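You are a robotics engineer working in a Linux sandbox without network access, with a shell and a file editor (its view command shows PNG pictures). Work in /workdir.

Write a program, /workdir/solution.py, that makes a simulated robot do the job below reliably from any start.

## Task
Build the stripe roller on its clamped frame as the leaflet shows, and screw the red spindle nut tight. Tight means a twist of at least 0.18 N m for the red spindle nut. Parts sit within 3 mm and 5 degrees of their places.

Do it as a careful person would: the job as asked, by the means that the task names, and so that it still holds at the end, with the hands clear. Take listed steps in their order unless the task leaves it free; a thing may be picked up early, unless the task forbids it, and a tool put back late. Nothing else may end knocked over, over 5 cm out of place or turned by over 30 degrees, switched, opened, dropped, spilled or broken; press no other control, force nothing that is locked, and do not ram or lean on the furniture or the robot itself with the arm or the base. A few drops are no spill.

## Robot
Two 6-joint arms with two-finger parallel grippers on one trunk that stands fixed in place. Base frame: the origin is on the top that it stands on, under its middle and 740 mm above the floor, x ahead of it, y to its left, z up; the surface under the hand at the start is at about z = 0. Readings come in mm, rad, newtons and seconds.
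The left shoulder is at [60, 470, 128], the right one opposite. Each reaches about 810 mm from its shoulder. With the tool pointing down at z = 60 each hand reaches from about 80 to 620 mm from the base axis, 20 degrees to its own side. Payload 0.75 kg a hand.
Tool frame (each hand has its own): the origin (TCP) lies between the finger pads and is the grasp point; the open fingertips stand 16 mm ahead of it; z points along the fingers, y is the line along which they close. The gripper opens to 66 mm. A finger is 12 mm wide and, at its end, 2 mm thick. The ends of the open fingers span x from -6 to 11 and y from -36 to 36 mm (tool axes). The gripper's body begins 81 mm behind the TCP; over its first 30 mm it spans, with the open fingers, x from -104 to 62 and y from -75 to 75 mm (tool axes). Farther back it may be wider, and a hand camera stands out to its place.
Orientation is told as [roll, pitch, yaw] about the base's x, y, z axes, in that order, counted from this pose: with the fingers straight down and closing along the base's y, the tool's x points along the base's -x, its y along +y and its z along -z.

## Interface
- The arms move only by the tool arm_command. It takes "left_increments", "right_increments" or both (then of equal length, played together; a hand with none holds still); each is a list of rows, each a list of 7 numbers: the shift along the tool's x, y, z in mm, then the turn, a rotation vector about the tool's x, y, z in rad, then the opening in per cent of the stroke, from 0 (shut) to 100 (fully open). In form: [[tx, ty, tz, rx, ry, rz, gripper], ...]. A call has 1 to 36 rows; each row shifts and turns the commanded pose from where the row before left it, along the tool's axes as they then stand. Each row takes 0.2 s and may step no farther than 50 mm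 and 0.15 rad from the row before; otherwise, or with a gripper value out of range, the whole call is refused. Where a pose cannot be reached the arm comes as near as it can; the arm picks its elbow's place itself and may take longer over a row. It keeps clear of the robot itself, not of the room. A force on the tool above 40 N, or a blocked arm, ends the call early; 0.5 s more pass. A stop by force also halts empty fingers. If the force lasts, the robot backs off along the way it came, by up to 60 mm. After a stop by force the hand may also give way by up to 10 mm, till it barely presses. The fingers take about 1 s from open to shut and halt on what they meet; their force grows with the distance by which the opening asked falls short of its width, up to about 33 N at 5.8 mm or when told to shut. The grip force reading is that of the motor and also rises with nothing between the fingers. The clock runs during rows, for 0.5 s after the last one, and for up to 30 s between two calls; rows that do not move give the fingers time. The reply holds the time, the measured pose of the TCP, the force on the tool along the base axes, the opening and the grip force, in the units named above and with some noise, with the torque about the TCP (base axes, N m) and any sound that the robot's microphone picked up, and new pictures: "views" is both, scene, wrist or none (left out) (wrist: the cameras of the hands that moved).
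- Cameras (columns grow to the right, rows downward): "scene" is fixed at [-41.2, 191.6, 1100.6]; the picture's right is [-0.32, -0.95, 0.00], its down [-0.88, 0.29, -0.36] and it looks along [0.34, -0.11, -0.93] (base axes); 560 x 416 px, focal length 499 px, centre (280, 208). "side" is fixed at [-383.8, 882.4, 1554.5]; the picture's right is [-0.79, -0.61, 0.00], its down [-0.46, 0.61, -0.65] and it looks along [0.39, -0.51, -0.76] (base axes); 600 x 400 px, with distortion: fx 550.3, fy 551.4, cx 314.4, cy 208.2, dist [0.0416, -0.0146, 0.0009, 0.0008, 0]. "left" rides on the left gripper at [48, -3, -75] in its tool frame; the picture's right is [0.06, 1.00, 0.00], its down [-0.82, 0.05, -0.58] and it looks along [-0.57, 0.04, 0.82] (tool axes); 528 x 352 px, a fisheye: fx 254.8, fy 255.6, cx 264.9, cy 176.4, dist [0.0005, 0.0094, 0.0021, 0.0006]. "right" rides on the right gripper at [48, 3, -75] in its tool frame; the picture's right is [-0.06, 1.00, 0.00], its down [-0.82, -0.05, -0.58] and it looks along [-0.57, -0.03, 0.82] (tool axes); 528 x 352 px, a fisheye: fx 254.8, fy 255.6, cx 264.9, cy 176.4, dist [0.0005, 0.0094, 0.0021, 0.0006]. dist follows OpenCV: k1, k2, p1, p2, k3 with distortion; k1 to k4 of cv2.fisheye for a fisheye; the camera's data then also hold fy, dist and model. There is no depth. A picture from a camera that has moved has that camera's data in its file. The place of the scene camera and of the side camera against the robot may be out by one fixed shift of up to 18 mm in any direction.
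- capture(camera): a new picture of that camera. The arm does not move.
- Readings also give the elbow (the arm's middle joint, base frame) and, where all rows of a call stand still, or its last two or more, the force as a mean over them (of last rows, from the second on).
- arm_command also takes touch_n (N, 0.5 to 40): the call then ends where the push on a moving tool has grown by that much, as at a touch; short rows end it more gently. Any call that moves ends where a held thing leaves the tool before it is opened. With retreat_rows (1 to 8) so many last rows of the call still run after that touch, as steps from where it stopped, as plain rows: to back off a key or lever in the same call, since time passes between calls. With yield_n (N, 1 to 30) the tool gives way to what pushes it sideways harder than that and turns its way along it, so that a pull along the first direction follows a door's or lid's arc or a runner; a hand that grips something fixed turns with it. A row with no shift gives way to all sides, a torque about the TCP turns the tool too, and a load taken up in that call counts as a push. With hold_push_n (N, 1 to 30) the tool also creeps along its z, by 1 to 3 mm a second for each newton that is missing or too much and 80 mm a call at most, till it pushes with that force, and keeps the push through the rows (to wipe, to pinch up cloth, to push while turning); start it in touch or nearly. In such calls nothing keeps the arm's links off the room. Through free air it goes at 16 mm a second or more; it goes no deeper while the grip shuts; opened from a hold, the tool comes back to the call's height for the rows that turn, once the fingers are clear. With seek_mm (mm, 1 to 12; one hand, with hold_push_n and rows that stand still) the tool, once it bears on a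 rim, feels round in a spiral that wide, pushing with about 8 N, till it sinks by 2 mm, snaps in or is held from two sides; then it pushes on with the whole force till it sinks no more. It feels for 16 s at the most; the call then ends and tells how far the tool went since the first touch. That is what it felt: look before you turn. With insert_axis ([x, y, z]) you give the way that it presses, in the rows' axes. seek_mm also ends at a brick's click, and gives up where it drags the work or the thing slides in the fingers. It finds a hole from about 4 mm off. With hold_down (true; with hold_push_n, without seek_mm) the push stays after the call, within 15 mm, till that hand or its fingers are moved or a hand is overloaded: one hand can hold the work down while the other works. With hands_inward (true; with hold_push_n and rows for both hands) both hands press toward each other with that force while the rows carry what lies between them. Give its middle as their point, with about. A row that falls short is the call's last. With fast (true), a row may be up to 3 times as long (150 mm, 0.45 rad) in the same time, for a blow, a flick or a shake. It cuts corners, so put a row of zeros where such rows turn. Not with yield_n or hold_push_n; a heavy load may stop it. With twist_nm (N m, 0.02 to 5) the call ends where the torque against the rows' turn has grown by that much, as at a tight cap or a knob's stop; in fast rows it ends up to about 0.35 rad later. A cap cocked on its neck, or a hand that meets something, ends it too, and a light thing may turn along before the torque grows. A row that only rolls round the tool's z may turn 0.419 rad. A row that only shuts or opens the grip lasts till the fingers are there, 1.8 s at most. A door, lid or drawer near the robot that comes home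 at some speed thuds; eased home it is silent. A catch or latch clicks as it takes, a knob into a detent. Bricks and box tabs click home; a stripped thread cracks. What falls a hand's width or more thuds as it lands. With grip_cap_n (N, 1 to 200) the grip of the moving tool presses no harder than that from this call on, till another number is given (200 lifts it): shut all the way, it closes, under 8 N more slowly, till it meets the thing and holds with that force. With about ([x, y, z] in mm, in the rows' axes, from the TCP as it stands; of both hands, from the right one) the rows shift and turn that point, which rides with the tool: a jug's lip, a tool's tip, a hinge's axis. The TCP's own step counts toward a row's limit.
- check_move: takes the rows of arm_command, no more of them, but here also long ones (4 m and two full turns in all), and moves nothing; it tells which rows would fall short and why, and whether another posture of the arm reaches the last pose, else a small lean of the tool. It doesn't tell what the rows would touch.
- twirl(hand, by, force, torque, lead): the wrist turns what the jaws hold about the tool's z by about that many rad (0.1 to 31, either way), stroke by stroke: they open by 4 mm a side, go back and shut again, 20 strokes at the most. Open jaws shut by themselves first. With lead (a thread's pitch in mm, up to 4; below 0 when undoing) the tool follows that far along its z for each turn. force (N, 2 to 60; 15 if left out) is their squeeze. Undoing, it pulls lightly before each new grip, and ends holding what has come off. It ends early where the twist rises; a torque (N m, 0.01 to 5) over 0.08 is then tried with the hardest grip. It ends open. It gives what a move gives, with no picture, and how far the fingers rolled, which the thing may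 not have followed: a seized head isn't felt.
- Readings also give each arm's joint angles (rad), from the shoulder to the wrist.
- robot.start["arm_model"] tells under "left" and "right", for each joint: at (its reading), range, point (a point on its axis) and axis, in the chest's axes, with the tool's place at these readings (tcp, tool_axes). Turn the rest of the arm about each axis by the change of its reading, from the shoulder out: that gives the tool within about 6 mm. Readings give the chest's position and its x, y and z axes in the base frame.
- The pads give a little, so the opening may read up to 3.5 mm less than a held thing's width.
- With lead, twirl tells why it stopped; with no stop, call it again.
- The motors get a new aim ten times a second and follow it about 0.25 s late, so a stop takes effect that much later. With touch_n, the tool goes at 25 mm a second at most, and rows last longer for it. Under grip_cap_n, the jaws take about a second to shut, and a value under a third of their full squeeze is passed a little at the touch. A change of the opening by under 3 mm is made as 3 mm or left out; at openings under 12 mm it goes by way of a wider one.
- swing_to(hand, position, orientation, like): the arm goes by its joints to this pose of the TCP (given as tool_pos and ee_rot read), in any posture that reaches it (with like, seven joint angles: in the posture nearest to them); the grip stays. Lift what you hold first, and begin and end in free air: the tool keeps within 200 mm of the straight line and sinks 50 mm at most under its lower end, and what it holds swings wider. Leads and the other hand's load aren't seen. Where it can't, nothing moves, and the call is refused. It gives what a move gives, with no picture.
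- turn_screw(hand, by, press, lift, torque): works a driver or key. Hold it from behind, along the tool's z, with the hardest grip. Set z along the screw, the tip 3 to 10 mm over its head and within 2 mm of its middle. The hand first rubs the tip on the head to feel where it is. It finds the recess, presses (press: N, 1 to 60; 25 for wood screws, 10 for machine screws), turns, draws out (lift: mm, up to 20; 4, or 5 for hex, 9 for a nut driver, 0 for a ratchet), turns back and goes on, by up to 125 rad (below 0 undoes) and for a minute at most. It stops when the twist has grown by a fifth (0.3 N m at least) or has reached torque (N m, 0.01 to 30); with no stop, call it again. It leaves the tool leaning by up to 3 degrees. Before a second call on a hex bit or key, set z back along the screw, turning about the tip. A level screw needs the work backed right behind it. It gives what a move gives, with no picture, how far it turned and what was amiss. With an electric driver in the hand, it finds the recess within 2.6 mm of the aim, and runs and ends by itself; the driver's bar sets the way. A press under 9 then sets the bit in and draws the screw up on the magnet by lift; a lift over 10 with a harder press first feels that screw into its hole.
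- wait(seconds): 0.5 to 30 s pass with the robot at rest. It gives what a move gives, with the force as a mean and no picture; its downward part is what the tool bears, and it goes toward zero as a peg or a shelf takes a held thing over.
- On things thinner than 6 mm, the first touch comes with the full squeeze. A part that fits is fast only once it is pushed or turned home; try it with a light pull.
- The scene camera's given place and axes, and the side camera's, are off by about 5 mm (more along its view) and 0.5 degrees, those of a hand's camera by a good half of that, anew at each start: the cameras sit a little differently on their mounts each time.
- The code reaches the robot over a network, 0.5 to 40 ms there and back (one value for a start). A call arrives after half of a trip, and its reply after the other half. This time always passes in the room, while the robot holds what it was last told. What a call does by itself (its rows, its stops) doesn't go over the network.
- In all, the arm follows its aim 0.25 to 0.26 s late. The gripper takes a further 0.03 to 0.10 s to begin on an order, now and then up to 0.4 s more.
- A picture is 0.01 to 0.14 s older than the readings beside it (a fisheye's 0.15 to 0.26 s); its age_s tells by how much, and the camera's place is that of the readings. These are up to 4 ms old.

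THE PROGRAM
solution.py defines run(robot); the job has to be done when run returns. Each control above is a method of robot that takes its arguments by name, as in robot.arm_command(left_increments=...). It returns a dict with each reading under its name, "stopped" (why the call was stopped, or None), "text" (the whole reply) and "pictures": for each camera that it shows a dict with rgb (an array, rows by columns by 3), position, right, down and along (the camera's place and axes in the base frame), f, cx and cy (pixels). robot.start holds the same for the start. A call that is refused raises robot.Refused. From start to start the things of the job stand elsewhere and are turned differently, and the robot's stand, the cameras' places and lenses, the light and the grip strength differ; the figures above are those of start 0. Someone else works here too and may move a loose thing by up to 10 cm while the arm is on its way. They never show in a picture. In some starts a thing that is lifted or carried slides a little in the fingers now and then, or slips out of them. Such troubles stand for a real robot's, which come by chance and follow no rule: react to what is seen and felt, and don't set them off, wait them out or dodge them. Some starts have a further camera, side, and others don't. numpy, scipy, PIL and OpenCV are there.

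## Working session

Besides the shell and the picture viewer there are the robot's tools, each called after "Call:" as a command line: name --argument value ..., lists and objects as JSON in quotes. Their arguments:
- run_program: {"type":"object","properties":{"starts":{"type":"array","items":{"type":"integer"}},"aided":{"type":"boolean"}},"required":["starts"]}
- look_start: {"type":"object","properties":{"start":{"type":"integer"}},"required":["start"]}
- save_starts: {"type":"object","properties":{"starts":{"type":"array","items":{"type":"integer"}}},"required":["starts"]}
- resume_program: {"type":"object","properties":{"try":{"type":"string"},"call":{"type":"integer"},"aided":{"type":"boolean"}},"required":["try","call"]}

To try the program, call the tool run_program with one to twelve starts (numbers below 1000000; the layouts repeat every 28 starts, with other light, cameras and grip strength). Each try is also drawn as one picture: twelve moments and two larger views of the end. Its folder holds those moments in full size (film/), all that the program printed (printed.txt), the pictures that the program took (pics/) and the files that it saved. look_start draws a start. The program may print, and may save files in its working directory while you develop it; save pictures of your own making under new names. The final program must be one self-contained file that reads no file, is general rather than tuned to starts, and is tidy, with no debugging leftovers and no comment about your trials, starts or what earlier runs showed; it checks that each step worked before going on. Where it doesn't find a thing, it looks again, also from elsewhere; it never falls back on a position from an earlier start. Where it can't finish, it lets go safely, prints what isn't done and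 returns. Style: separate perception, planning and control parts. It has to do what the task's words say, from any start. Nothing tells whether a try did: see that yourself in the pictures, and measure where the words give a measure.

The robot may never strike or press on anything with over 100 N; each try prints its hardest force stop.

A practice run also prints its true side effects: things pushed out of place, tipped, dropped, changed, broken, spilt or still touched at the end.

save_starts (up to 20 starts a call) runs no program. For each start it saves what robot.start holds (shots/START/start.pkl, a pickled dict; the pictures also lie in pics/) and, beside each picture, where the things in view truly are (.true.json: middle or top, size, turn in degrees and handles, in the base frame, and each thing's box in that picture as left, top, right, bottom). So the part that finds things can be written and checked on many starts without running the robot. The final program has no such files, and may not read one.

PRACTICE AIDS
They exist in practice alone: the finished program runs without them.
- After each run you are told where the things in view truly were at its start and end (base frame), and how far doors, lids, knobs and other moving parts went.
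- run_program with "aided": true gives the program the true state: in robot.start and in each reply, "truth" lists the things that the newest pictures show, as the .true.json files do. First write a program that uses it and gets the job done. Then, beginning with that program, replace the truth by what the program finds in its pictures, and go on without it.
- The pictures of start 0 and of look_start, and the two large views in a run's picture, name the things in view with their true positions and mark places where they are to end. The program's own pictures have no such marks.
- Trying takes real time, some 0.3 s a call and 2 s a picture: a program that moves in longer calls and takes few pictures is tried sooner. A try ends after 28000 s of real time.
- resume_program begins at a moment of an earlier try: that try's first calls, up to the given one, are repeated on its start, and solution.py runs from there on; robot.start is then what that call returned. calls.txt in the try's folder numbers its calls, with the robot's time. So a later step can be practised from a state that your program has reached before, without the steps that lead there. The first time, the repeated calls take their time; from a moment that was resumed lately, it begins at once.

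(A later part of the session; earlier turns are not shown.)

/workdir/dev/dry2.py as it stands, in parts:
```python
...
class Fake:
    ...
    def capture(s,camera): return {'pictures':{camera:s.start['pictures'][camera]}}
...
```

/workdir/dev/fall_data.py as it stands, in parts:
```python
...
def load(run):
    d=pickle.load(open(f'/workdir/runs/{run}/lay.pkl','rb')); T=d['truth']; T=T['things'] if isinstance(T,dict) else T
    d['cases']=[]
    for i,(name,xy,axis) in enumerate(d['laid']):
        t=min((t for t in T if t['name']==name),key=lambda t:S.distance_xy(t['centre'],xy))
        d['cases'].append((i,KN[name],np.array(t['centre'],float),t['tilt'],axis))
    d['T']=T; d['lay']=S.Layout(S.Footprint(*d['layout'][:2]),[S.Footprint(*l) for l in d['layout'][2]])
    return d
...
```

```bash
cd /workdir; ls runs/024_start132 runs/024_start132/pics | head -30; head -c 1500 runs/024_start132/calls.txt; echo; grep -il "leant\|thud\|crack" runs/024_*/*.txt
```

```text
runs/024_start132:
calls.txt
film
film.png
pics
printed.txt
solution.py

runs/024_start132/pics:
000_left.json
000_left.png
000_right.json
000_right.png
000_scene.json
000_scene.png
000_side.json
000_side.png
004_scene.json
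004_scene.png
007_left.json
007_left.png
009_left.json
009_left.png
012_left.json
012_left.png
014_left.json
014_left.png
017_left.json
017_left.png
021_right.json
1 3.0 s arm_command
2 5.3 s arm_command
3 5.3 s capture
4 12.1 s arm_command
5 12.1 s capture
6 15.8 s arm_command
7 15.8 s capture
8 19.4 s arm_command
9 19.4 s capture
10 22.8 s arm_command
11 22.8 s capture
12 27.1 s arm_command
13 27.1 s capture
14 32.1 s arm_command
15 34.9 s arm_command
16 34.9 s capture
17 39.5 s arm_command
18 39.5 s capture
19 45.3 s arm_command
20 45.3 s capture
21 49.7 s arm_command
22 49.7 s capture
23 54.9 s arm_command
24 54.9 s capture
25 59.3 s arm_command
26 59.3 s capture
27 76.8 s arm_command
28 76.8 s capture
29 78.4 s arm_command
30 78.4 s capture
31 79.7 s arm_command
32 79.8 s capture
33 88.3 s arm_command
34 89.2 s arm_command
35 89.2 s capture
36 91.1 s arm_command
37 92.4 s arm_command
38 93.9 s arm_command
39 95.2 s arm_command
40 96.8 s arm_command
41 102.4 s arm_command
42 102.4 s capture
43 104.0 s arm_command
44 105.3 s arm_command
45 106.6 s arm_command
46 108.9 s arm_command
47 110.7 s arm_command
48 112.4 s arm_command
49 114.1 s arm_command
50 115.5 s arm_command
51 117.6 s arm_command
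52 119.3 s arm_command
53 119.3 s capture
54 119.4 s capture
55 130.2 s arm_command
56 134.8 s arm_command
57 134.8 s capture
58 136.7 s arm_command
59 138.2 s arm_command
60 139.5 s arm_command
61 140.8 s arm_command
62 142.3 s arm_command
63 145.7 s arm_command
64 145.8 s capture
65 147.6 s arm_command
66 149.1 s arm_command
67 150.4 s arm_command
68 152.4 s arm_command
69 153.9 s arm_command
70 165.9 s arm_command
71 172.3 s arm_command
72 
```

View /workdir/runs/024_start132/film.png

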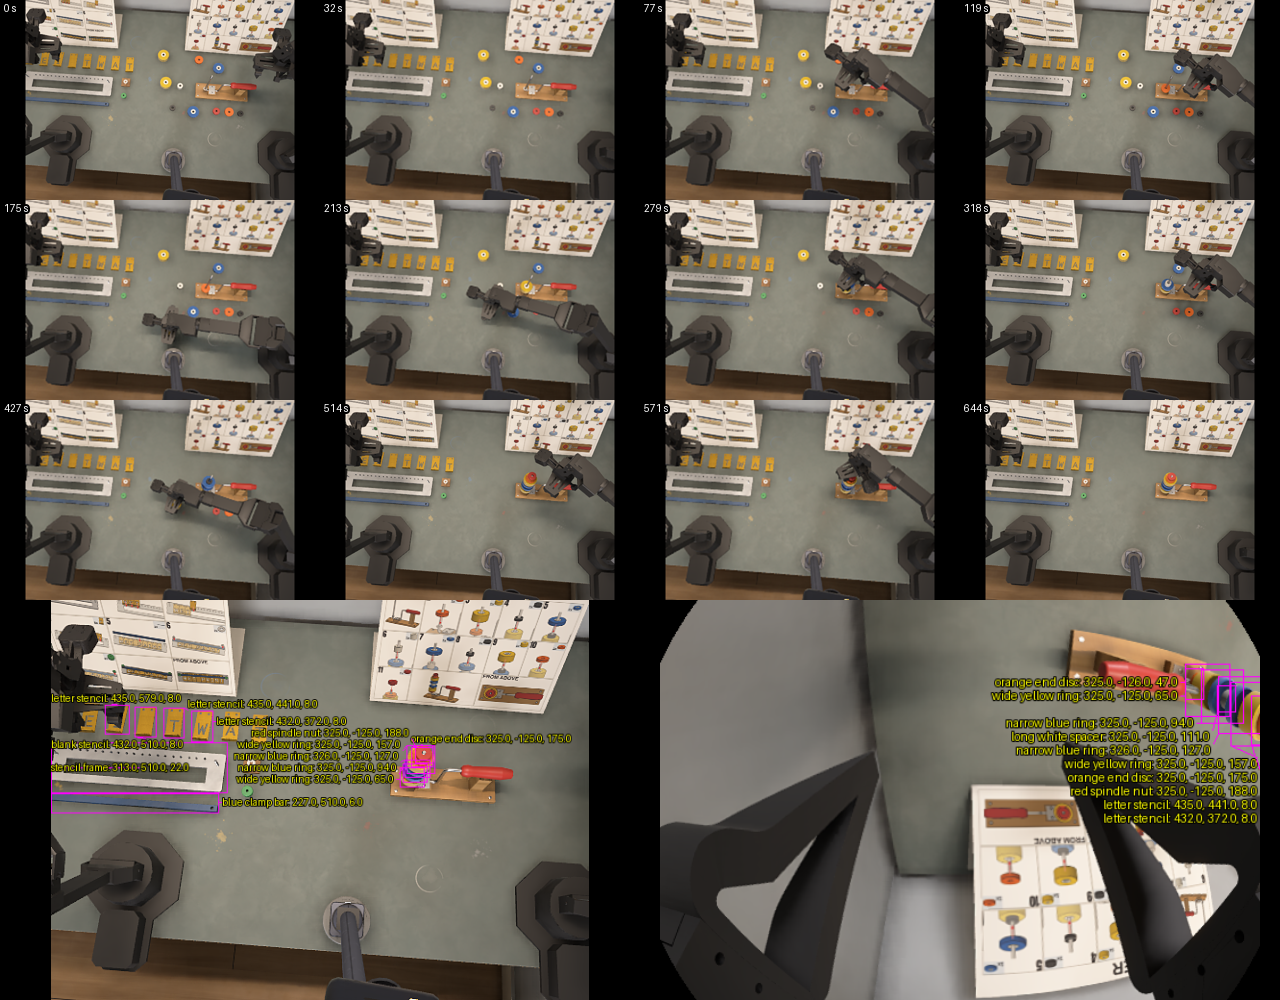

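```bash
cd /workdir; ls runs/024_start132/pics/*.png | xargs -n1 basename | tr '\n' ' ' | cut -c1-1300; echo; cat runs/024_start132/pics/*_right.json | head -c 700; echo; python3 - <<'E'
import glob,cv2,numpy as np,json
for s in (132,133):
    F=sorted(glob.glob(f'runs/024_start{s}/pics/*.png')); out=[]
    for f in F:
        j=json.load(open(f[:-4]+'.json'))
        if 'scene' not in f and 'side' not in f and j['position'][2]<160: out.append((f.split('/')[-1][:-4],np.round(j['position']).tolist()))
    print(s,out)
E
```

```text
000_left.png 000_right.png 000_scene.png 000_side.png 004_scene.png 007_left.png 009_left.png 012_left.png 014_left.png 017_left.png 021_right.png 024_right.png 027_right.png 029_right.png 032_right.png 034_right.png 037_right.png 039_right.png 041_right.png 045_right.png 054_right.png 067_right.png 068_scene.png 072_left.png 081_left.png 091_right.png 099_right.png 112_right.png 113_scene.png 116_right.png 125_right.png 127_right.png 135_right.png 147_right.png 148_scene.png 150_right.png 158_right.png 170_right.png 171_scene.png 174_right.png 182_right.png 194_right.png 195_scene.png 197_right.png 204_right.png 215_right.png 216_scene.png 219_right.png 227_right.png 237_right.png 238_scene.png 240_right.png 248_right.png 255_right.png 263_right.png 274_right.png 275_scene.png 278_right.png 285_right.png 295_right.png 296_scene.png 299_right.png 306_right.png 315_right.png 316_scene.png 376_right.png 

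{"position": [250.1, -291.4, 380.6], "right": [0.0586, 0.9983, -0.0083], "down": [0.8224, -0.0436, 0.5672], "along": [0.5658, -0.0401, -0.8235], "f": 254.8, "cx": 264.9, "cy": 176.4, "fy": 255.6, "dist": [0.0005, 0.0094, 0.0021, 0.0006], "model": "fisheye", "age_s": 0.195}{"position": [309.8, -456.4, 364.6], "right": [-0.8606, 0.5092, 0.0059], "down": [0.4182, 0.7001, 0.5788], "along": [0.2906, 0.5007, -0.8154], "f": 254.8, "cx": 264.9, "cy": 176.4, "fy": 255.6, "dist": [0.0005, 0.0094, 0.0021, 0.0006], "model": "fisheye", "age_s": 0.169}{"position": [287.6, -259.5, 359.1], "right": [0.553, 0.8322, 0.0385], "down": [0.6552, -0.463, 0.5968], "along": [0.5145, -0.3049, -0.8015], "f": 254.8, "c
132 [('045_right', [517.0, -104.0, 144.0]), ('072_left', [325.0, 93.0, 141.0]), ('081_left', [128.0, 70.0, 135.0]), ('091_right', [116.0, -18.0, 141.0]), ('116_right', [211.0, -20.0, 137.0]), ('125_right', [195.0, -11.0, 134.0]), ('127_right', [164.0, 15.0, 136.0]), ('150_right', [196.0, -114.0, 136.0]), ('174_right', [308.0, -45.0, 139.0]), ('197_right', [408.0, -218.0, 138.0]), ('219_right', [260.0, -318.0, 136.0]), ('248_right', [226.0, -3.0, 152.0]), ('255_right', [229.0, -33.0, 142.0]), ('278_right', [265.0, -262.0, 136.0]), ('299_right', [269.0, -184.0, 138.0])]
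133 [('044_right', [349.0, -505.0, 136.0]), ('069_right', [430.0, -238.0, 148.0]), ('096_right', [277.0, -255.0, 134.0]), ('120_right', [218.0, -389.0, 140.0]), ('145_right', [272.0, -5.0, 142.0]), ('171_right', [214.0, -575.0, 138.0]), ('180_right', [230.0, -582.0, 140.0]), ('182_right', [204.0, -482.0, 139.0]), ('205_right', [309.0, -408.0, 135.0]), ('228_left', [439.0, 113.0, 144.0]), ('238_left', [227.0, 41.0, 134.0]), ('247_right', [232.0, -43.0, 144.0]), ('269_right', [51.0, -33.0, 133.0]), ('290_right', [338.0, -426.0, 150.0]), ('297_right', [338.0, -474.0, 151.0]), ('305_right', [300.0, -480.0, 140.0])]
```

```bash
cd /workdir; python3 - <<'E'
import cv2,numpy as np
R=[[cv2.imread(f'runs/024_start{s}/pics/{n}_right.png') for n in N] for s,N in ((132,('116','125','127')),(133,('171','180','182')))]
cv2.imwrite('tmp/m.png',np.vstack([np.hstack(r) for r in R]))
E
```

```text
(no output)
```

View /workdir/tmp/m.png

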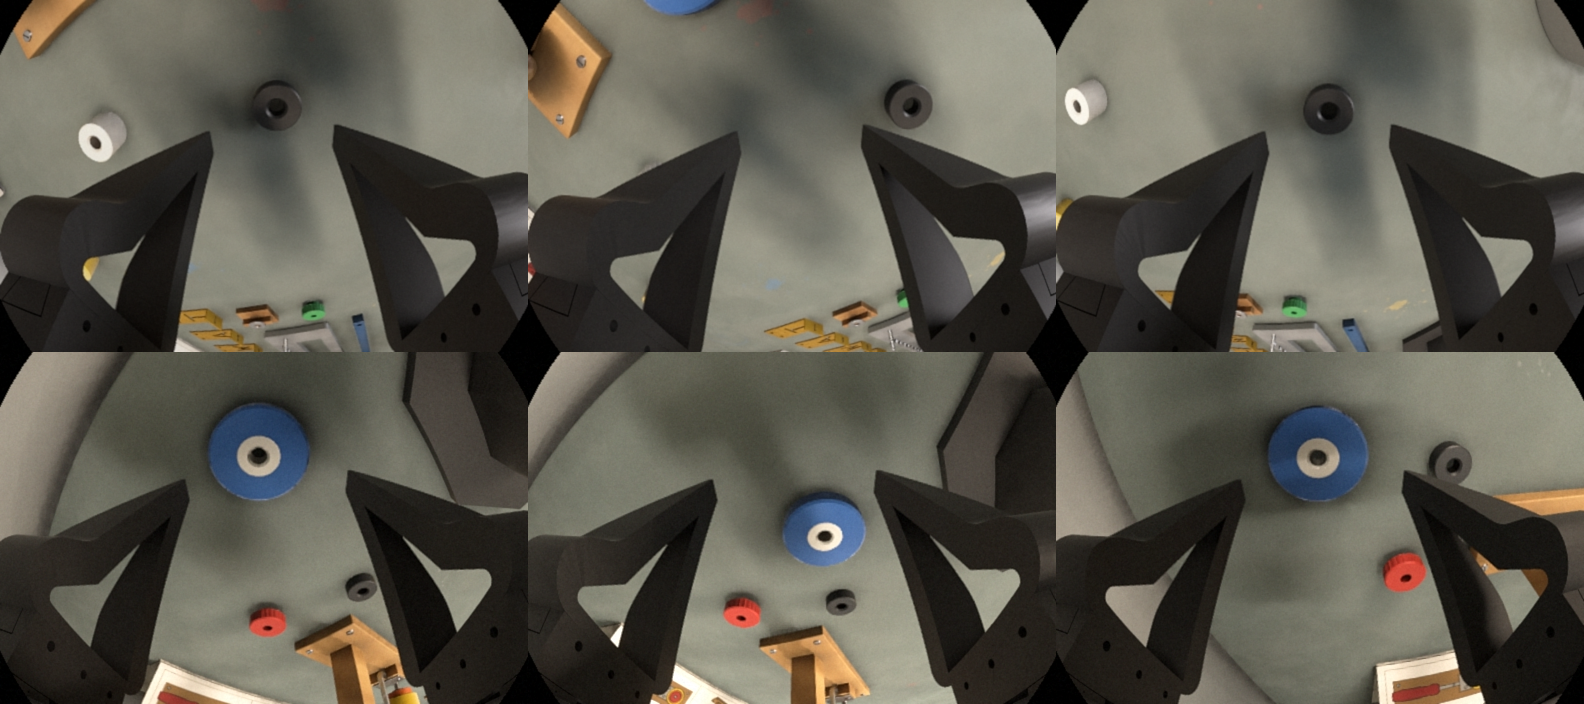

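```bash
cd /workdir; awk '$4=="capture"{n++; print n, $0}' runs/024_start133/calls.txt | sed -n 28,42p; ls runs/024_start133/pics/*.png | xargs -n1 basename | grep -v '^000' | cat -n | sed -n 28,42p; cat > solution.py <<'E'
def run(robot):
    r = robot.capture(camera="right")
    T = r["truth"]; T = T["things"] if isinstance(T, dict) else T
    print(robot.start["right_tool_pos"], robot.start["right_opening"], [(t["name"], t["centre"]) for t in T if "blue ring" in t["name"]])
E
```

```text
28 99 192.9 s capture
29 106 204.7 s capture
30 117 221.5 s capture
31 118 221.6 s capture
32 121 228.5 s capture
33 131 242.2 s capture
34 142 259.5 s capture
35 143 259.6 s capture
36 145 265.8 s capture
37 153 277.2 s capture
38 155 281.0 s capture
39 162 293.2 s capture
40 172 308.9 s capture
41 173 309.0 s capture
42 176 318.3 s capture
    28	120_right.png
    29	128_right.png
    30	141_right.png
    31	142_scene.png
    32	145_right.png
    33	156_right.png
    34	168_right.png
    35	169_scene.png
    36	171_right.png
    37	180_right.png
    38	182_right.png
    39	190_right.png
    40	201_right.png
    41	202_scene.png
    42	205_right.png
```

Call:
resume_program --try "runs/024_start133" --call 146 --aided true

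```text
start 133: the program ran to its end; ended at 267 s after 1 calls; force stops 0; side effects: none; picture: runs/025_start133/film.png
truly, at the start (base frame, mm): orange end disc middle [87.0, -35.0, 5.0], turned 55.0 degrees; wide yellow ring middle [453.0, -201.0, 13.0], turned -155.0 degrees; short black spacer middle [261.0, -407.0, 5.0], turned 80.0 degrees; narrow blue ring middle [212.0, -341.0, 7.0], turned 158.0 degrees; long white spacer middle [289.0, 35.0, 10.0], turned 91.0 degrees; narrow blue ring middle [242.0, -544.0, 7.0], turned 26.0 degrees; short black spacer middle [234.0, -274.0, 5.0], turned -81.0 degrees; wide yellow ring middle [472.0, 81.0, 13.0], turned 90.0 degrees; orange end disc middle [391.0, -511.0, 5.0], turned 42.0 degrees; red spindle nut middle [343.0, -434.0, 8.0], turned 127.0 degrees; stencil leaflet middle [609.0, 460.0, 133.0], turned -90.0 degrees; blank stencil middle [432.0, 460.0, 8.0], turned -89.0 degrees; stencil frame middle [313.0, 460.0, 22.0], turned -90.0 degrees; letter stencil middle [435.0, 529.0, 8.0], turned -92.0 degrees; letter stencil middle [435.0, 391.0, 8.0], turned -88.0 degrees; letter stencil middle [432.0, 598.0, 8.0], turned -88.0 degrees
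truly, at the end (base frame, mm): orange end disc middle [87.0, -35.0, 5.0], turned 55.0 degrees; wide yellow ring middle [326.0, -175.0, 65.0], turned -165.0 degrees; short black spacer middle [261.0, -407.0, 5.0], turned 80.0 degrees; narrow blue ring middle [325.0, -175.0, 95.0], turned 117.0 degrees; long white spacer middle [325.0, -175.0, 111.0], turned 72.0 degrees; narrow blue ring middle [248.0, -486.0, 7.0], turned 28.0 degrees; short black spacer middle [326.0, -175.0, 83.0], turned 127.0 degrees; wide yellow ring middle [472.0, 81.0, 13.0], turned 90.0 degrees; orange end disc middle [325.0, -175.0, 47.0], turned 90.0 degrees; red spindle nut middle [343.0, -434.0, 8.0], turned 127.0 degrees; stencil frame middle [313.0, 460.0, 22.0], turned -90.0 degrees; blue clamp bar middle [227.0, 460.0, 6.0], turned -90.0 degrees; blank stencil middle [432.0, 460.0, 8.0], turned -89.0 degrees; letter stencil middle [435.0, 529.0, 8.0], turned -92.0 degrees; letter stencil middle [435.0, 391.0, 8.0], turned -88.0 degrees; letter stencil middle [432.0, 598.0, 8.0], turned -88.0 degrees
[243.6, -541.8, 37.3] 66.0 [('narrow blue ring', [325.0, -175.0, 95.0]), ('narrow blue ring', [248.0, -486.0, 7.0])]
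```

```bash
cd /workdir; sed -n 144,156p runs/024_start133/calls.txt
```

```text
144 265.7 s arm_command
145 265.8 s capture
146 267.5 s arm_command
147 268.8 s arm_command
148 270.1 s arm_command
149 271.9 s arm_command
150 273.6 s arm_command
151 275.1 s arm_command
152 277.2 s arm_command
153 277.2 s capture
154 281.0 s arm_command
155 281.0 s capture
156 282.9 s arm_command
```

```bash
cd /workdir; cp tmp/sol_024.py solution.py; md5sum solution.py runs/024_start133/solution.py
```

```text
667c031b36c6ddf8adf09b5c861f8db7  solution.py
667c031b36c6ddf8adf09b5c861f8db7  runs/024_start133/solution.py
```

Call:
run_program --starts '[136,137,138,139,140,141,142,143,144,145,147,151]'

```text
start 136: the program ran to its end; ended at 736 s after 373 calls; force stops 0; side effects: none; picture: runs/026_start136/film.png
truly, at the start (base frame, mm): orange end disc middle [249.0, -153.0, 5.0], turned -159.0 degrees; wide yellow ring middle [324.0, 106.0, 13.0], turned -177.0 degrees; short black spacer middle [173.0, -186.0, 5.0], turned -113.0 degrees; narrow blue ring middle [215.0, 93.0, 7.0], turned 117.0 degrees; long white spacer middle [227.0, -4.0, 10.0], turned -83.0 degrees; narrow blue ring middle [102.0, -263.0, 7.0], turned 91.0 degrees; short black spacer middle [430.0, -179.0, 5.0], turned 96.0 degrees; wide yellow ring middle [507.0, 90.0, 13.0], turned 95.0 degrees; orange end disc middle [257.0, -308.0, 5.0], turned 125.0 degrees; red spindle nut middle [410.0, 45.0, 8.0], turned -70.0 degrees; stencil frame middle [313.0, 510.0, 22.0], turned -90.0 degrees; blue clamp bar middle [227.0, 510.0, 6.0], turned -90.0 degrees; blank stencil middle [432.0, 510.0, 8.0], turned -89.0 degrees; letter stencil middle [435.0, 441.0, 8.0], turned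 -88.0 degrees; letter stencil middle [432.0, 372.0, 8.0], turned -92.0 degrees; letter stencil middle [435.0, 579.0, 8.0], turned -92.0 degrees
truly, at the end (base frame, mm): orange end disc middle [325.0, -125.0, 47.0], turned 69.0 degrees; wide yellow ring middle [326.0, -125.0, 65.0], turned 130.0 degrees; short black spacer middle [325.0, -124.0, 83.0], turned -131.0 degrees; narrow blue ring middle [325.0, -125.0, 94.0], turned -144.0 degrees; long white spacer middle [325.0, -125.0, 111.0], turned -102.0 degrees; narrow blue ring middle [326.0, -125.0, 127.0], turned 64.0 degrees; short black spacer middle [325.0, -125.0, 139.0], turned 81.0 degrees; wide yellow ring middle [325.0, -125.0, 157.0], turned 62.0 degrees; orange end disc middle [325.0, -124.0, 175.0], turned 128.0 degrees; red spindle nut middle [325.0, -125.0, 188.0], turned 80.0 degrees; stencil frame middle [313.0, 510.0, 22.0], turned -90.0 degrees; blue clamp bar middle [227.0, 510.0, 6.0], turned -90.0 degrees; blank stencil middle [432.0, 510.0, 8.0], turned -89.0 degrees; letter stencil middle [435.0, 441.0, 8.0], turned -88.0 degrees; letter stencil middle [432.0, 372.0, 8.0], turned -92.0 degrees; letter stencil middle [435.0, 579.0, 8.0], turned -92.0 degrees
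The roller is built, and its nut is tightened to 0.31 N m.

start 137: the program ran to its end; ended at 645 s after 346 calls; force stops 0; side effects: none; picture: runs/026_start137/film.png
truly, at the start (base frame, mm): orange end disc middle [408.0, -49.0, 5.0], turned 143.0 degrees; wide yellow ring middle [447.0, -223.0, 13.0], turned -6.0 degrees; short black spacer middle [324.0, -433.0, 5.0], turned -26.0 degrees; narrow blue ring middle [317.0, 9.0, 7.0], turned 83.0 degrees; long white spacer middle [403.0, 60.0, 10.0], turned -124.0 degrees; narrow blue ring middle [419.0, -365.0, 7.0], turned 8.0 degrees; short black spacer middle [402.0, -161.0, 5.0], turned -150.0 degrees; wide yellow ring middle [203.0, 26.0, 13.0], turned 2.0 degrees; orange end disc middle [212.0, -376.0, 5.0], turned -46.0 degrees; red spindle nut middle [240.0, -109.0, 8.0], turned 111.0 degrees; letter stencil middle [435.0, 441.0, 8.0], turned -88.0 degrees; stencil leaflet middle [609.0, 510.0, 133.0], turned -90.0 degrees; blank stencil middle [432.0, 510.0, 8.0], turned -89.0 degrees; stencil frame middle [313.0, 510.0, 22.0], turned -90.0 degrees; letter stencil middle [432.0, 372.0, 8.0], turned -92.0 degrees; letter stencil middle [435.0, 579.0, 8.0], turned -92.0 degrees
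truly, at the end (base frame, mm): orange end disc middle [325.0, -124.0, 47.0], turned 144.0 degrees; wide yellow ring middle [325.0, -125.0, 157.0], turned -5.0 degrees; short black spacer middle [325.0, -125.0, 139.0], turned 29.0 degrees; narrow blue ring middle [325.0, -125.0, 127.0], turned 74.0 degrees; long white spacer middle [325.0, -125.0, 111.0], turned -169.0 degrees; narrow blue ring middle [325.0, -125.0, 94.0], turned 44.0 degrees; short black spacer middle [325.0, -125.0, 83.0], turned -81.0 degrees; wide yellow ring middle [325.0, -125.0, 65.0], turned -20.0 degrees; orange end disc middle [325.0, -125.0, 175.0], turned -35.0 degrees; red spindle nut middle [325.0, -125.0, 188.0], turned -141.0 degrees; stencil frame middle [313.0, 510.0, 22.0], turned -90.0 degrees; blue clamp bar middle [227.0, 510.0, 6.0], turned -90.0 degrees; letter stencil middle [435.0, 441.0, 8.0], turned -88.0 degrees; blank stencil middle [432.0, 510.0, 8.0], turned -89.0 degrees; letter stencil middle [432.0, 372.0, 8.0], turned -92.0 degrees; letter stencil middle [435.0, 579.0, 8.0], turned -92.0 degrees
The roller is built, and its nut is tightened to 0.45 N m.

start 138: the program ran to its end; ended at 601 s after 330 calls; force stops 0; side effects: none; picture: runs/026_start138/film.png
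truly, at the start (base frame, mm): orange end disc middle [311.0, -39.0, 5.0], turned -169.0 degrees; wide yellow ring middle [428.0, -67.0, 13.0], turned -41.0 degrees; short black spacer middle [435.0, -158.0, 5.0], turned 26.0 degrees; narrow blue ring middle [91.0, -328.0, 7.0], turned 38.0 degrees; long white spacer middle [436.0, 53.0, 10.0], turned -84.0 degrees; narrow blue ring middle [147.0, -232.0, 7.0], turned 75.0 degrees; short black spacer middle [134.0, -132.0, 5.0], turned -157.0 degrees; wide yellow ring middle [425.0, -321.0, 13.0], turned 137.0 degrees; orange end disc middle [327.0, -499.0, 5.0], turned 10.0 degrees; red spindle nut middle [226.0, -509.0, 8.0], turned 157.0 degrees; stencil frame middle [313.0, 410.0, 22.0], turned -90.0 degrees; blue clamp bar middle [227.0, 410.0, 6.0], turned -90.0 degrees; letter stencil middle [435.0, 479.0, 8.0], turned -92.0 degrees; blank stencil middle [432.0, 410.0, 8.0], turned -89.0 degrees; letter stencil middle [432.0, 548.0, 8.0], turned -88.0 degrees; letter stencil middle [435.0, 341.0, 8.0], turned -88.0 degrees
truly, at the end (base frame, mm): orange end disc middle [326.0, -225.0, 47.0], turned 178.0 degrees; wide yellow ring middle [325.0, -225.0, 65.0], turned -47.0 degrees; short black spacer middle [326.0, -225.0, 139.0], turned -81.0 degrees; narrow blue ring middle [325.0, -225.0, 127.0], turned 13.0 degrees; long white spacer middle [326.0, -225.0, 111.0], turned -128.0 degrees; narrow blue ring middle [326.0, -225.0, 94.0], turned 46.0 degrees; short black spacer middle [325.0, -225.0, 83.0], turned 171.0 degrees; wide yellow ring middle [326.0, -225.0, 157.0], turned 128.0 degrees; orange end disc middle [325.0, -225.0, 175.0], turned 110.0 degrees; red spindle nut middle [325.0, -225.0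, 188.0], turned 87.0 degrees; stencil frame middle [313.0, 410.0, 22.0], turned -90.0 degrees; blue clamp bar middle [227.0, 410.0, 6.0], turned -90.0 degrees; letter stencil middle [435.0, 479.0, 8.0], turned -92.0 degrees; blank stencil middle [432.0, 410.0, 8.0], turned -89.0 degrees; letter stencil middle [432.0, 548.0, 8.0], turned -88.0 degrees; letter stencil middle [435.0, 341.0, 8.0], turned -88.0 degrees
The roller is built, and its nut is tightened to 0.32 N m.

start 139: the program ran to its end; ended at 676 s after 357 calls; force stops 0; side effects: none; picture: runs/026_start139/film.png
truly, at the start (base frame, mm): orange end disc middle [359.0, 153.0, 5.0], turned -119.0 degrees; wide yellow ring middle [331.0, -39.0, 13.0], turned 140.0 degrees; short black spacer middle [192.0, -183.0, 5.0], turned 73.0 degrees; narrow blue ring middle [379.0, -202.0, 7.0], turned -161.0 degrees; long white spacer middle [87.0, -91.0, 10.0], turned -87.0 degrees; narrow blue ring middle [260.0, -517.0, 7.0], turned -26.0 degrees; short black spacer middle [137.0, -46.0, 5.0], turned -170.0 degrees; wide yellow ring middle [377.0, 55.0, 13.0], turned -58.0 degrees; orange end disc middle [149.0, -327.0, 5.0], turned -40.0 degrees; red spindle nut middle [241.0, -3.0, 8.0], turned 89.0 degrees; stencil frame middle [263.0, 510.0, 22.0], turned -90.0 degrees; letter stencil middle [385.0, 441.0, 8.0], turned -88.0 degrees; blank stencil middle [382.0, 510.0, 8.0], turned -89.0 degrees; blue clamp bar middle [177.0, 510.0, 6.0], turned -90.0 degrees; letter stencil middle [382.0, 372.0, 8.0], turned -92.0 degrees; stencil leaflet middle [559.0, 510.0, 133.0], turned -90.0 degrees
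truly, at the end (base frame, mm): orange end disc middle [275.0, -125.0, 47.0], turned -175.0 degrees; wide yellow ring middle [275.0, -125.0, 65.0], turned 160.0 degrees; short black spacer middle [275.0, -125.0, 139.0], turned -64.0 degrees; narrow blue ring middle [275.0, -125.0, 94.0], turned -143.0 degrees; long white spacer middle [275.0, -125.0, 111.0], turned -108.0 degrees; narrow blue ring middle [275.0, -125.0, 127.0], turned -85.0 degrees; short black spacer middle [275.0, -125.0, 83.0], turned 162.0 degrees; wide yellow ring middle [275.0, -125.0, 157.0], turned -111.0 degrees; orange end disc middle [275.0, -125.0, 175.0], turned -40.0 degrees; red spindle nut middle [275.0, -125.0, 188.0], turned -95.0 degrees; stencil frame middle [263.0, 510.0, 22.0], turned -90.0 degrees; letter stencil middle [385.0, 441.0, 8.0], turned -88.0 degrees; blank stencil middle [382.0, 510.0, 8.0], turned -89.0 degrees; letter stencil middle [382.0, 372.0, 8.0], turned -92.0 degrees; letter stencil middle [385.0, 579.0, 8.0], turned -92.0 degrees; blue clamp bar middle [177.0, 510.0, 6.0], turned -90.0 degrees
Trying again: the wide yellow ring is not where it was
The roller is built, and its nut is tightened to 0.34 N m.

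start 140: the program ran to its end; ended at 657 s after 361 calls; force stops 0; side effects: none; picture: runs/026_start140/film.png
truly, at the start (base frame, mm): orange end disc middle [384.0, 147.0, 5.0], turned 12.0 degrees; wide yellow ring middle [428.0, -276.0, 13.0], turned -86.0 degrees; short black spacer middle [202.0, -114.0, 5.0], turned -140.0 degrees; narrow blue ring middle [428.0, -29.0, 7.0], turned -15.0 degrees; long white spacer middle [212.0, -18.0, 10.0], turned 162.0 degrees; narrow blue ring middle [434.0, -179.0, 7.0], turned -40.0 degrees; short black spacer middle [293.0, -45.0, 5.0], turned 87.0 degrees; wide yellow ring middle [264.0, 147.0, 13.0], turned 6.0 degrees; orange end disc middle [192.0, -232.0, 5.0], turned -55.0 degrees; red spindle nut middle [94.0, -46.0, 8.0], turned -84.0 degrees; stencil frame middle [313.0, 510.0, 22.0], turned -90.0 degrees; blue clamp bar middle [227.0, 510.0, 6.0], turned -90.0 degrees; blank stencil middle [432.0, 510.0, 8.0], turned -89.0 degrees; letter stencil middle [435.0, 441.0, 8.0], turned -88.0 degrees; letter stencil middle [432.0, 372.0, 8.0], turned -92.0 degrees; letter stencil middle [435.0, 579.0, 8.0], turned -92.0 degrees
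truly, at the end (base frame, mm): orange end disc middle [325.0, -125.0, 175.0], turned -56.0 degrees; wide yellow ring middle [325.0, -125.0, 65.0], turned -81.0 degrees; short black spacer middle [325.0, -125.0, 139.0], turned -138.0 degrees; narrow blue ring middle [325.0, -125.0, 127.0], turned -12.0 degrees; long white spacer middle [325.0, -125.0, 111.0], turned 143.0 degrees; narrow blue ring middle [325.0, -125.0, 94.0], turned -34.0 degrees; short black spacer middle [325.0, -125.0, 83.0], turned 76.0 degrees; wide yellow ring middle [325.0, -125.0, 157.0], turned -32.0 degrees; orange end disc middle [325.0, -125.0, 47.0], turned -80.0 degrees; red spindle nut middle [325.0, -125.0, 188.0], turned -173.0 degrees; stencil frame middle [313.0, 510.0, 22.0], turned -90.0 degrees; blue clamp bar middle [227.0, 510.0, 6.0], turned -90.0 degrees; blank stencil middle [432.0, 510.0, 8.0], turned -89.0 degrees; letter stencil middle [435.0, 441.0, 8.0], turned -88.0 degrees; letter stencil middle [432.0, 372.0, 8.0], turned -92.0 degrees; letter stencil middle [435.0, 579.0, 8.0], turned -92.0 degrees
Trying again: the orange end disc is not where it was
Trying again: the orange end disc is not where it was
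The roller is built, and its nut is tightened to 0.35 N m.

start 141: the program ran to its end; ended at 618 s after 342 calls; force stops 0; side effects: none; picture: runs/026_start141/film.png
truly, at the start (base frame, mm): orange end disc middle [443.0, 83.0, 5.0], turned -62.0 degrees; wide yellow ring middle [324.0, -26.0, 13.0], turned -7.0 degrees; short black spacer middle [157.0, -175.0, 5.0], turned 20.0 degrees; narrow blue ring middle [421.0, -287.0, 7.0], turned 138.0 degrees; long white spacer middle [420.0, -115.0, 10.0], turned -80.0 degrees; narrow blue ring middle [316.0, -496.0, 7.0], turned 51.0 degrees; short black spacer middle [215.0, -87.0, 5.0], turned -118.0 degrees; wide yellow ring middle [129.0, -41.0, 13.0], turned -93.0 degrees; orange end disc middle [241.0, -388.0, 5.0], turned -106.0 degrees; red spindle nut middle [154.0, -359.0, 8.0], turned 33.0 degrees; stencil frame middle [313.0, 460.0, 22.0], turned -90.0 degrees; blue clamp bar middle [227.0, 460.0, 6.0], turned -90.0 degrees; blank stencil middle [432.0, 460.0, 8.0], turned -89.0 degrees; letter stencil middle [435.0, 529.0, 8.0], turned -92.0 degrees; letter stencil middle [435.0, 391.0, 8.0], turned -88.0 degrees; letter stencil middle [432.0, 598.0, 8.0], turned -88.0 degrees
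truly, at the end (base frame, mm): orange end disc middle [325.0, -175.0, 175.0], turned -105.0 degrees; wide yellow ring middle [325.0, -175.0, 65.0], turned -17.0 degrees; short black spacer middle [325.0, -175.0, 139.0], turned -1.0 degrees; narrow blue ring middle [326.0, -175.0, 127.0], turned 140.0 degrees; long white spacer middle [325.0, -175.0, 111.0], turned -76.0 degrees; narrow blue ring middle [325.0, -175.0, 94.0], turned 106.0 degrees; short black spacer middle [326.0, -175.0, 83.0], turned -141.0 degrees; wide yellow ring middle [325.0, -174.0, 157.0], turned -126.0 degrees; orange end disc middle [325.0, -175.0, 47.0], turned 155.0 degrees; red spindle nut middle [325.0, -175.0, 188.0], turned -129.0 degrees; stencil frame middle [313.0, 460.0, 22.0], turned -90.0 degrees; blue clamp bar middle [227.0, 460.0, 6.0], turned -90.0 degrees; blank stencil middle [432.0, 460.0, 8.0], turned -89.0 degrees; letter stencil middle [435.0, 529.0, 8.0], turned -92.0 degrees; letter stencil middle [435.0, 391.0, 8.0], turned -88.0 degrees; letter stencil middle [432.0, 598.0, 8.0], turned -88.0 degrees
The roller is built, and its nut is tightened to 0.33 N m.

start 142: the program ran to its end; ended at 664 s after 349 calls; force stops 0; side effects: none; picture: runs/026_start142/film.png
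truly, at the start (base frame, mm): orange end disc middle [435.0, -11.0, 5.0], turned -86.0 degrees; wide yellow ring middle [63.0, -106.0, 13.0], turned -110.0 degrees; short black spacer middle [435.0, -360.0, 5.0], turned 174.0 degrees; narrow blue ring middle [254.0, -261.0, 7.0], turned -156.0 degrees; long white spacer middle [323.0, 56.0, 10.0], turned 59.0 degrees; narrow blue ring middle [148.0, -268.0, 7.0], turned -52.0 degrees; short black spacer middle [416.0, -258.0, 5.0], turned -149.0 degrees; wide yellow ring middle [422.0, -111.0, 13.0], turned -132.0 degrees; orange end disc middle [263.0, -395.0, 5.0], turned 110.0 degrees; red spindle nut middle [308.0, -494.0, 8.0], turned -118.0 degrees; stencil frame middle [313.0, 510.0, 22.0], turned -90.0 degrees; blue clamp bar middle [227.0, 510.0, 6.0], turned -90.0 degrees; blank stencil middle [432.0, 510.0, 8.0], turned -89.0 degrees; letter stencil middle [435.0, 441.0, 8.0], turned -88.0 degrees; letter stencil middle [432.0, 372.0, 8.0], turned -92.0 degrees; letter stencil middle [435.0, 579.0, 8.0], turned -92.0 degrees
truly, at the end (base frame, mm): orange end disc middle [325.0, -125.0, 175.0], turned -13.0 degrees; wide yellow ring middle [325.0, -125.0, 157.0], turned -127.0 degrees; short black spacer middle [325.0, -125.0, 139.0], turned -111.0 degrees; narrow blue ring middle [325.0, -125.0, 127.0], turned -150.0 degrees; long white spacer middle [325.0, -125.0, 111.0], turned 7.0 degrees; narrow blue ring middle [325.0, -125.0, 94.0], turned -68.0 degrees; short black spacer middle [325.0, -124.0, 83.0], turned -125.0 degrees; wide yellow ring middle [325.0, -125.0, 65.0], turned -124.0 degrees; orange end disc middle [325.0, -125.0, 47.0], turned -119.0 degrees; red spindle nut middle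 [325.0, -125.0, 188.0], turned 79.0 degrees; stencil frame middle [313.0, 510.0, 22.0], turned -90.0 degrees; blue clamp bar middle [227.0, 510.0, 6.0], turned -90.0 degrees; letter stencil middle [435.0, 441.0, 8.0], turned -88.0 degrees; blank stencil middle [432.0, 510.0, 8.0], turned -89.0 degrees; letter stencil middle [432.0, 372.0, 8.0], turned -92.0 degrees; letter stencil middle [435.0, 579.0, 8.0], turned -92.0 degrees
Trying again: the short black spacer is not where it was
The roller is built, and its nut is tightened to 0.45 N m.

start 143: the program ran to its end; ended at 630 s after 353 calls; force stops 0; side effects: none; picture: runs/026_start143/film.png
truly, at the start (base frame, mm): orange end disc middle [279.0, 27.0, 5.0], turned -88.0 degrees; wide yellow ring middle [323.0, -48.0, 13.0], turned -110.0 degrees; short black spacer middle [130.0, -351.0, 5.0], turned 168.0 degrees; narrow blue ring middle [199.0, -116.0, 7.0], turned -89.0 degrees; long white spacer middle [403.0, -276.0, 10.0], turned 177.0 degrees; narrow blue ring middle [210.0, -344.0, 7.0], turned 164.0 degrees; short black spacer middle [122.0, -28.0, 5.0], turned 59.0 degrees; wide yellow ring middle [460.0, 20.0, 13.0], turned -2.0 degrees; orange end disc middle [328.0, -441.0, 5.0], turned 40.0 degrees; red spindle nut middle [229.0, -428.0, 8.0], turned 135.0 degrees; stencil frame middle [313.0, 460.0, 22.0], turned -90.0 degrees; blue clamp bar middle [227.0, 460.0, 6.0], turned -90.0 degrees; blank stencil middle [432.0, 460.0, 8.0], turned -89.0 degrees; letter stencil middle [435.0, 529.0, 8.0], turned -92.0 degrees; letter stencil middle [435.0, 391.0, 8.0], turned -88.0 degrees; letter stencil middle [432.0, 598.0, 8.0], turned -88.0 degrees
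truly, at the end (base frame, mm): orange end disc middle [325.0, -175.0, 47.0], turned -111.0 degrees; wide yellow ring middle [325.0, -175.0, 65.0], turned -121.0 degrees; short black spacer middle [325.0, -175.0, 139.0], turned 154.0 degrees; narrow blue ring middle [325.0, -175.0, 94.0], turned -109.0 degrees; long white spacer middle [326.0, -175.0, 111.0], turned -152.0 degrees; narrow blue ring middle [325.0, -176.0, 127.0], turned 132.0 degrees; short black spacer middle [325.0, -175.0, 83.0], turned 28.0 degrees; wide yellow ring middle [325.0, -175.0, 157.0], turned -3.0 degrees; orange end disc middle [325.0, -175.0, 175.0], turned 100.0 degrees; red spindle nut middle [325.0, -175.0, 188.0], turned 19.0 degrees; stencil frame middle [313.0, 460.0, 22.0], turned -90.0 degrees; blue clamp bar middle [227.0, 460.0, 6.0], turned -90.0 degrees; blank stencil middle [432.0, 460.0, 8.0], turned -89.0 degrees; letter stencil middle [435.0, 529.0, 8.0], turned -92.0 degrees; letter stencil middle [435.0, 391.0, 8.0], turned -88.0 degrees; letter stencil middle [432.0, 598.0, 8.0], turned -88.0 degrees
Trying again: the orange end disc is not where it was
The roller is built, and its nut is tightened to 0.33 N m.

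start 144: the program ran to its end; ended at 757 s after 416 calls; force stops 0; side effects: none; picture: runs/026_start144/film.png
truly, at the start (base frame, mm): orange end disc middle [53.0, -83.0, 5.0], turned -177.0 degrees; wide yellow ring middle [328.0, -17.0, 13.0], turned -84.0 degrees; short black spacer middle [112.0, -309.0, 5.0], turned -41.0 degrees; narrow blue ring middle [384.0, 83.0, 7.0], turned 20.0 degrees; long white spacer middle [391.0, -179.0, 10.0], turned 151.0 degrees; narrow blue ring middle [200.0, -181.0, 7.0], turned -178.0 degrees; short black spacer middle [158.0, 147.0, 5.0], turned 90.0 degrees; wide yellow ring middle [363.0, -281.0, 13.0], turned 96.0 degrees; orange end disc middle [214.0, -417.0, 5.0], turned 176.0 degrees; red spindle nut middle [66.0, 48.0, 8.0], turned 1.0 degrees; stencil frame middle [263.0, 510.0, 22.0], turned -90.0 degrees; blank stencil middle [382.0, 510.0, 8.0], turned -89.0 degrees; letter stencil middle [385.0, 441.0, 8.0], turned -88.0 degrees; blue clamp bar middle [177.0, 510.0, 6.0], turned -90.0 degrees; letter stencil middle [382.0, 372.0, 8.0], turned -92.0 degrees; stencil leaflet middle [559.0, 510.0, 133.0], turned -90.0 degrees
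truly, at the end (base frame, mm): orange end disc middle [275.0, -125.0, 47.0], turned -165.0 degrees; wide yellow ring middle [275.0, -125.0, 65.0], turned -88.0 degrees; short black spacer middle [275.0, -125.0, 139.0], turned -39.0 degrees; narrow blue ring middle [275.0, -125.0, 127.0], turned 31.0 degrees; long white spacer middle [275.0, -125.0, 111.0], turned 149.0 degrees; narrow blue ring middle [274.0, -125.0, 94.0], turned 178.0 degrees; short black spacer middle [275.0, -125.0, 83.0], turned 75.0 degrees; wide yellow ring middle [275.0, -125.0, 157.0], turned -178.0 degrees; orange end disc middle [275.0, -125.0, 175.0], turned -106.0 degrees; red spindle nut middle [275.0, -125.0, 188.0], turned 159.0 degrees; stencil frame middle [263.0, 510.0, 22.0], turned -90.0 degrees; letter stencil middle [385.0, 441.0, 8.0], turned -88.0 degrees; blue clamp bar middle [177.0, 510.0, 6.0], turned -90.0 degrees; letter stencil middle [382.0, 372.0, 8.0], turned -92.0 degrees; stencil leaflet middle [559.0, 510.0, 133.0], turned -90.0 degrees; letter stencil middle [385.0, 303.0, 8.0], turned -89.0 degrees
Trying again: the orange end disc slipped out of the fingers
The roller is built, and its nut is tightened to 0.31 N m.

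start 145: the program ran to its end; ended at 671 s after 360 calls; force stops 0; side effects: none; picture: runs/026_start145/film.png
truly, at the start (base frame, mm): orange end disc middle [153.0, 68.0, 5.0], turned 51.0 degrees; wide yellow ring middle [434.0, -311.0, 13.0], turned -92.0 degrees; short black spacer middle [235.0, -166.0, 5.0], turned 135.0 degrees; narrow blue ring middle [357.0, 56.0, 7.0], turned -21.0 degrees; long white spacer middle [469.0, 41.0, 10.0], turned 80.0 degrees; narrow blue ring middle [455.0, -227.0, 7.0], turned 142.0 degrees; short black spacer middle [106.0, -113.0, 5.0], turned -53.0 degrees; wide yellow ring middle [412.0, -54.0, 13.0], turned 98.0 degrees; orange end disc middle [106.0, -194.0, 5.0], turned -134.0 degrees; red spindle nut middle [379.0, -174.0, 8.0], turned -74.0 degrees; stencil frame middle [313.0, 460.0, 22.0], turned -90.0 degrees; blue clamp bar middle [227.0, 460.0, 6.0], turned -90.0 degrees; blank stencil middle [432.0, 460.0, 8.0], turned -89.0 degrees; letter stencil middle [435.0, 529.0, 8.0], turned -92.0 degrees; letter stencil middle [435.0, 391.0, 8.0], turned -88.0 degrees; letter stencil middle [432.0, 598.0, 8.0], turned -88.0 degrees
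truly, at the end (base frame, mm): orange end disc middle [325.0, -175.0, 175.0], turned 18.0 degrees; wide yellow ring middle [325.0, -175.0, 157.0], turned -88.0 degrees; short black spacer middle [326.0, -175.0, 83.0], turned -20.0 degrees; narrow blue ring middle [325.0, -175.0, 127.0], turned -54.0 degrees; long white spacer middle [325.0, -175.0, 111.0], turned 34.0 degrees; narrow blue ring middle [325.0, -175.0, 94.0], turned 49.0 degrees; short black spacer middle [325.0, -175.0, 139.0], turned -81.0 degrees; wide yellow ring middle [325.0, -175.0, 65.0], turned 100.0 degrees; orange end disc middle [325.0, -175.0, 47.0], turned -169.0 degrees; red spindle nut middle [325.0, -175.0, 188.0], turned 75.0 degrees; stencil frame middle [313.0, 460.0, 22.0], turned -90.0 degrees; blue clamp bar middle [227.0, 460.0, 6.0], turned -90.0 degrees; blank stencil middle [432.0, 460.0, 8.0], turned -89.0 degrees; letter stencil middle [435.0, 529.0, 8.0], turned -92.0 degrees; letter stencil middle [435.0, 391.0, 8.0], turned -88.0 degrees; letter stencil middle [432.0, 598.0, 8.0], turned -88.0 degrees
Trying again: the short black spacer is not where it was
The roller is built, and its nut is tightened to 0.31 N m.

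start 147: the program ran to its end; ended at 659 s after 350 calls; force stops 0; side effects: none; picture: runs/026_start147/film.png
truly, at the start (base frame, mm): orange end disc middle [190.0, 26.0, 5.0], turned 83.0 degrees; wide yellow ring middle [317.0, 84.0, 13.0], turned -2.0 degrees; short black spacer middle [135.0, -316.0, 5.0], turned 72.0 degrees; narrow blue ring middle [95.0, -152.0, 7.0], turned -61.0 degrees; long white spacer middle [341.0, -97.0, 10.0], turned 56.0 degrees; narrow blue ring middle [264.0, -445.0, 7.0], turned 95.0 degrees; short black spacer middle [113.0, 47.0, 5.0], turned 113.0 degrees; wide yellow ring middle [185.0, -169.0, 13.0], turned 118.0 degrees; orange end disc middle [354.0, -241.0, 5.0], turned -13.0 degrees; red spindle nut middle [379.0, -322.0, 8.0], turned -89.0 degrees; stencil frame middle [263.0, 460.0, 22.0], turned -90.0 degrees; blank stencil middle [382.0, 460.0, 8.0], turned -89.0 degrees; letter stencil middle [385.0, 529.0, 8.0], turned -92.0 degrees; letter stencil middle [385.0, 391.0, 8.0], turned -88.0 degrees; blue clamp bar middle [177.0, 460.0, 6.0], turned -90.0 degrees; stencil leaflet middle [559.0, 460.0, 133.0], turned -90.0 degrees
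truly, at the end (base frame, mm): orange end disc middle [275.0, -175.0, 47.0], turned 61.0 degrees; wide yellow ring middle [275.0, -175.0, 157.0], turned -26.0 degrees; short black spacer middle [275.0, -174.0, 139.0], turned 90.0 degrees; narrow blue ring middle [275.0, -175.0, 94.0], turned -97.0 degrees; long white spacer middle [275.0, -175.0, 111.0], turned 36.0 degrees; narrow blue ring middle [275.0, -175.0, 127.0], turned -179.0 degrees; short black spacer middle [275.0, -175.0, 83.0], turned 98.0 degrees; wide yellow ring middle [276.0, -175.0, 65.0], turned 20.0 degrees; orange end disc middle [275.0, -175.0, 175.0], turned -19.0 degrees; red spindle nut middle [275.0, -175.0, 188.0], turned 104.0 degrees; stencil frame middle [263.0, 460.0, 22.0], turned -90.0 degrees; blank stencil middle [382.0, 460.0, 8.0], turned -89.0 degrees; letter stencil middle [385.0, 529.0, 8.0], turned -92.0 degrees; letter stencil middle [385.0, 391.0, 8.0], turned -88.0 degrees; blue clamp bar middle [177.0, 460.0, 6.0], turned -90.0 degrees; letter stencil middle [382.0, 598.0, 8.0], turned -88.0 degrees
Trying again: the orange end disc is not where it was
The roller is built, and its nut is tightened to 0.39 N m.

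start 151: the program ran to its end; ended at 716 s after 377 calls; force stops 0; side effects: none; picture: runs/026_start151/film.png
truly, at the start (base frame, mm): orange end disc middle [203.0, 33.0, 5.0], turned 169.0 degrees; wide yellow ring middle [347.0, -46.0, 13.0], turned 54.0 degrees; short black spacer middle [353.0, -274.0, 5.0], turned 35.0 degrees; narrow blue ring middle [172.0, -84.0, 7.0], turned -40.0 degrees; long white spacer middle [67.0, -157.0, 10.0], turned 151.0 degrees; narrow blue ring middle [154.0, -334.0, 7.0], turned 21.0 degrees; short black spacer middle [297.0, 178.0, 5.0], turned 92.0 degrees; wide yellow ring middle [339.0, -143.0, 13.0], turned 161.0 degrees; orange end disc middle [313.0, -431.0, 5.0], turned 70.0 degrees; red spindle nut middle [228.0, -360.0, 8.0], turned -122.0 degrees; stencil frame middle [263.0, 510.0, 22.0], turned -90.0 degrees; letter stencil middle [385.0, 441.0, 8.0], turned -88.0 degrees; blank stencil middle [382.0, 510.0, 8.0], turned -89.0 degrees; blue clamp bar middle [177.0, 510.0, 6.0], turned -90.0 degrees; letter stencil middle [382.0, 372.0, 8.0], turned -92.0 degrees; letter stencil middle [385.0, 579.0, 8.0], turned -92.0 degrees
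truly, at the end (base frame, mm): orange end disc middle [275.0, -125.0, 47.0], turned 157.0 degrees; wide yellow ring middle [275.0, -125.0, 157.0], turned 46.0 degrees; short black spacer middle [275.0, -125.0, 139.0], turned 129.0 degrees; narrow blue ring middle [275.0, -125.0, 94.0], turned -90.0 degrees; long white spacer middle [275.0, -125.0, 111.0], turned 121.0 degrees; narrow blue ring middle [275.0, -125.0, 127.0], turned 25.0 degrees; short black spacer middle [275.0, -125.0, 83.0], turned 97.0 degrees; wide yellow ring middle [275.0, -125.0, 65.0], turned 171.0 degrees; orange end disc middle [275.0, -125.0, 175.0], turned 119.0 degrees; red spindle nut middle [275.0, -125.0, 188.0], turned 57.0 degrees; stencil frame middle [263.0, 510.0, 22.0], turned -90.0 degrees; letter stencil middle [385.0, 441.0, 8.0], turned -88.0 degrees; blank stencil middle [382.0, 510.0, 8.0], turned -89.0 degrees; letter stencil middle [382.0, 372.0, 8.0], turned -92.0 degrees; blue clamp bar middle [177.0, 510.0, 6.0], turned -90.0 degrees; letter stencil middle [385.0, 579.0, 8.0], turned -92.0 degrees
The roller is built, and its nut is tightened to 0.39 N m.
```

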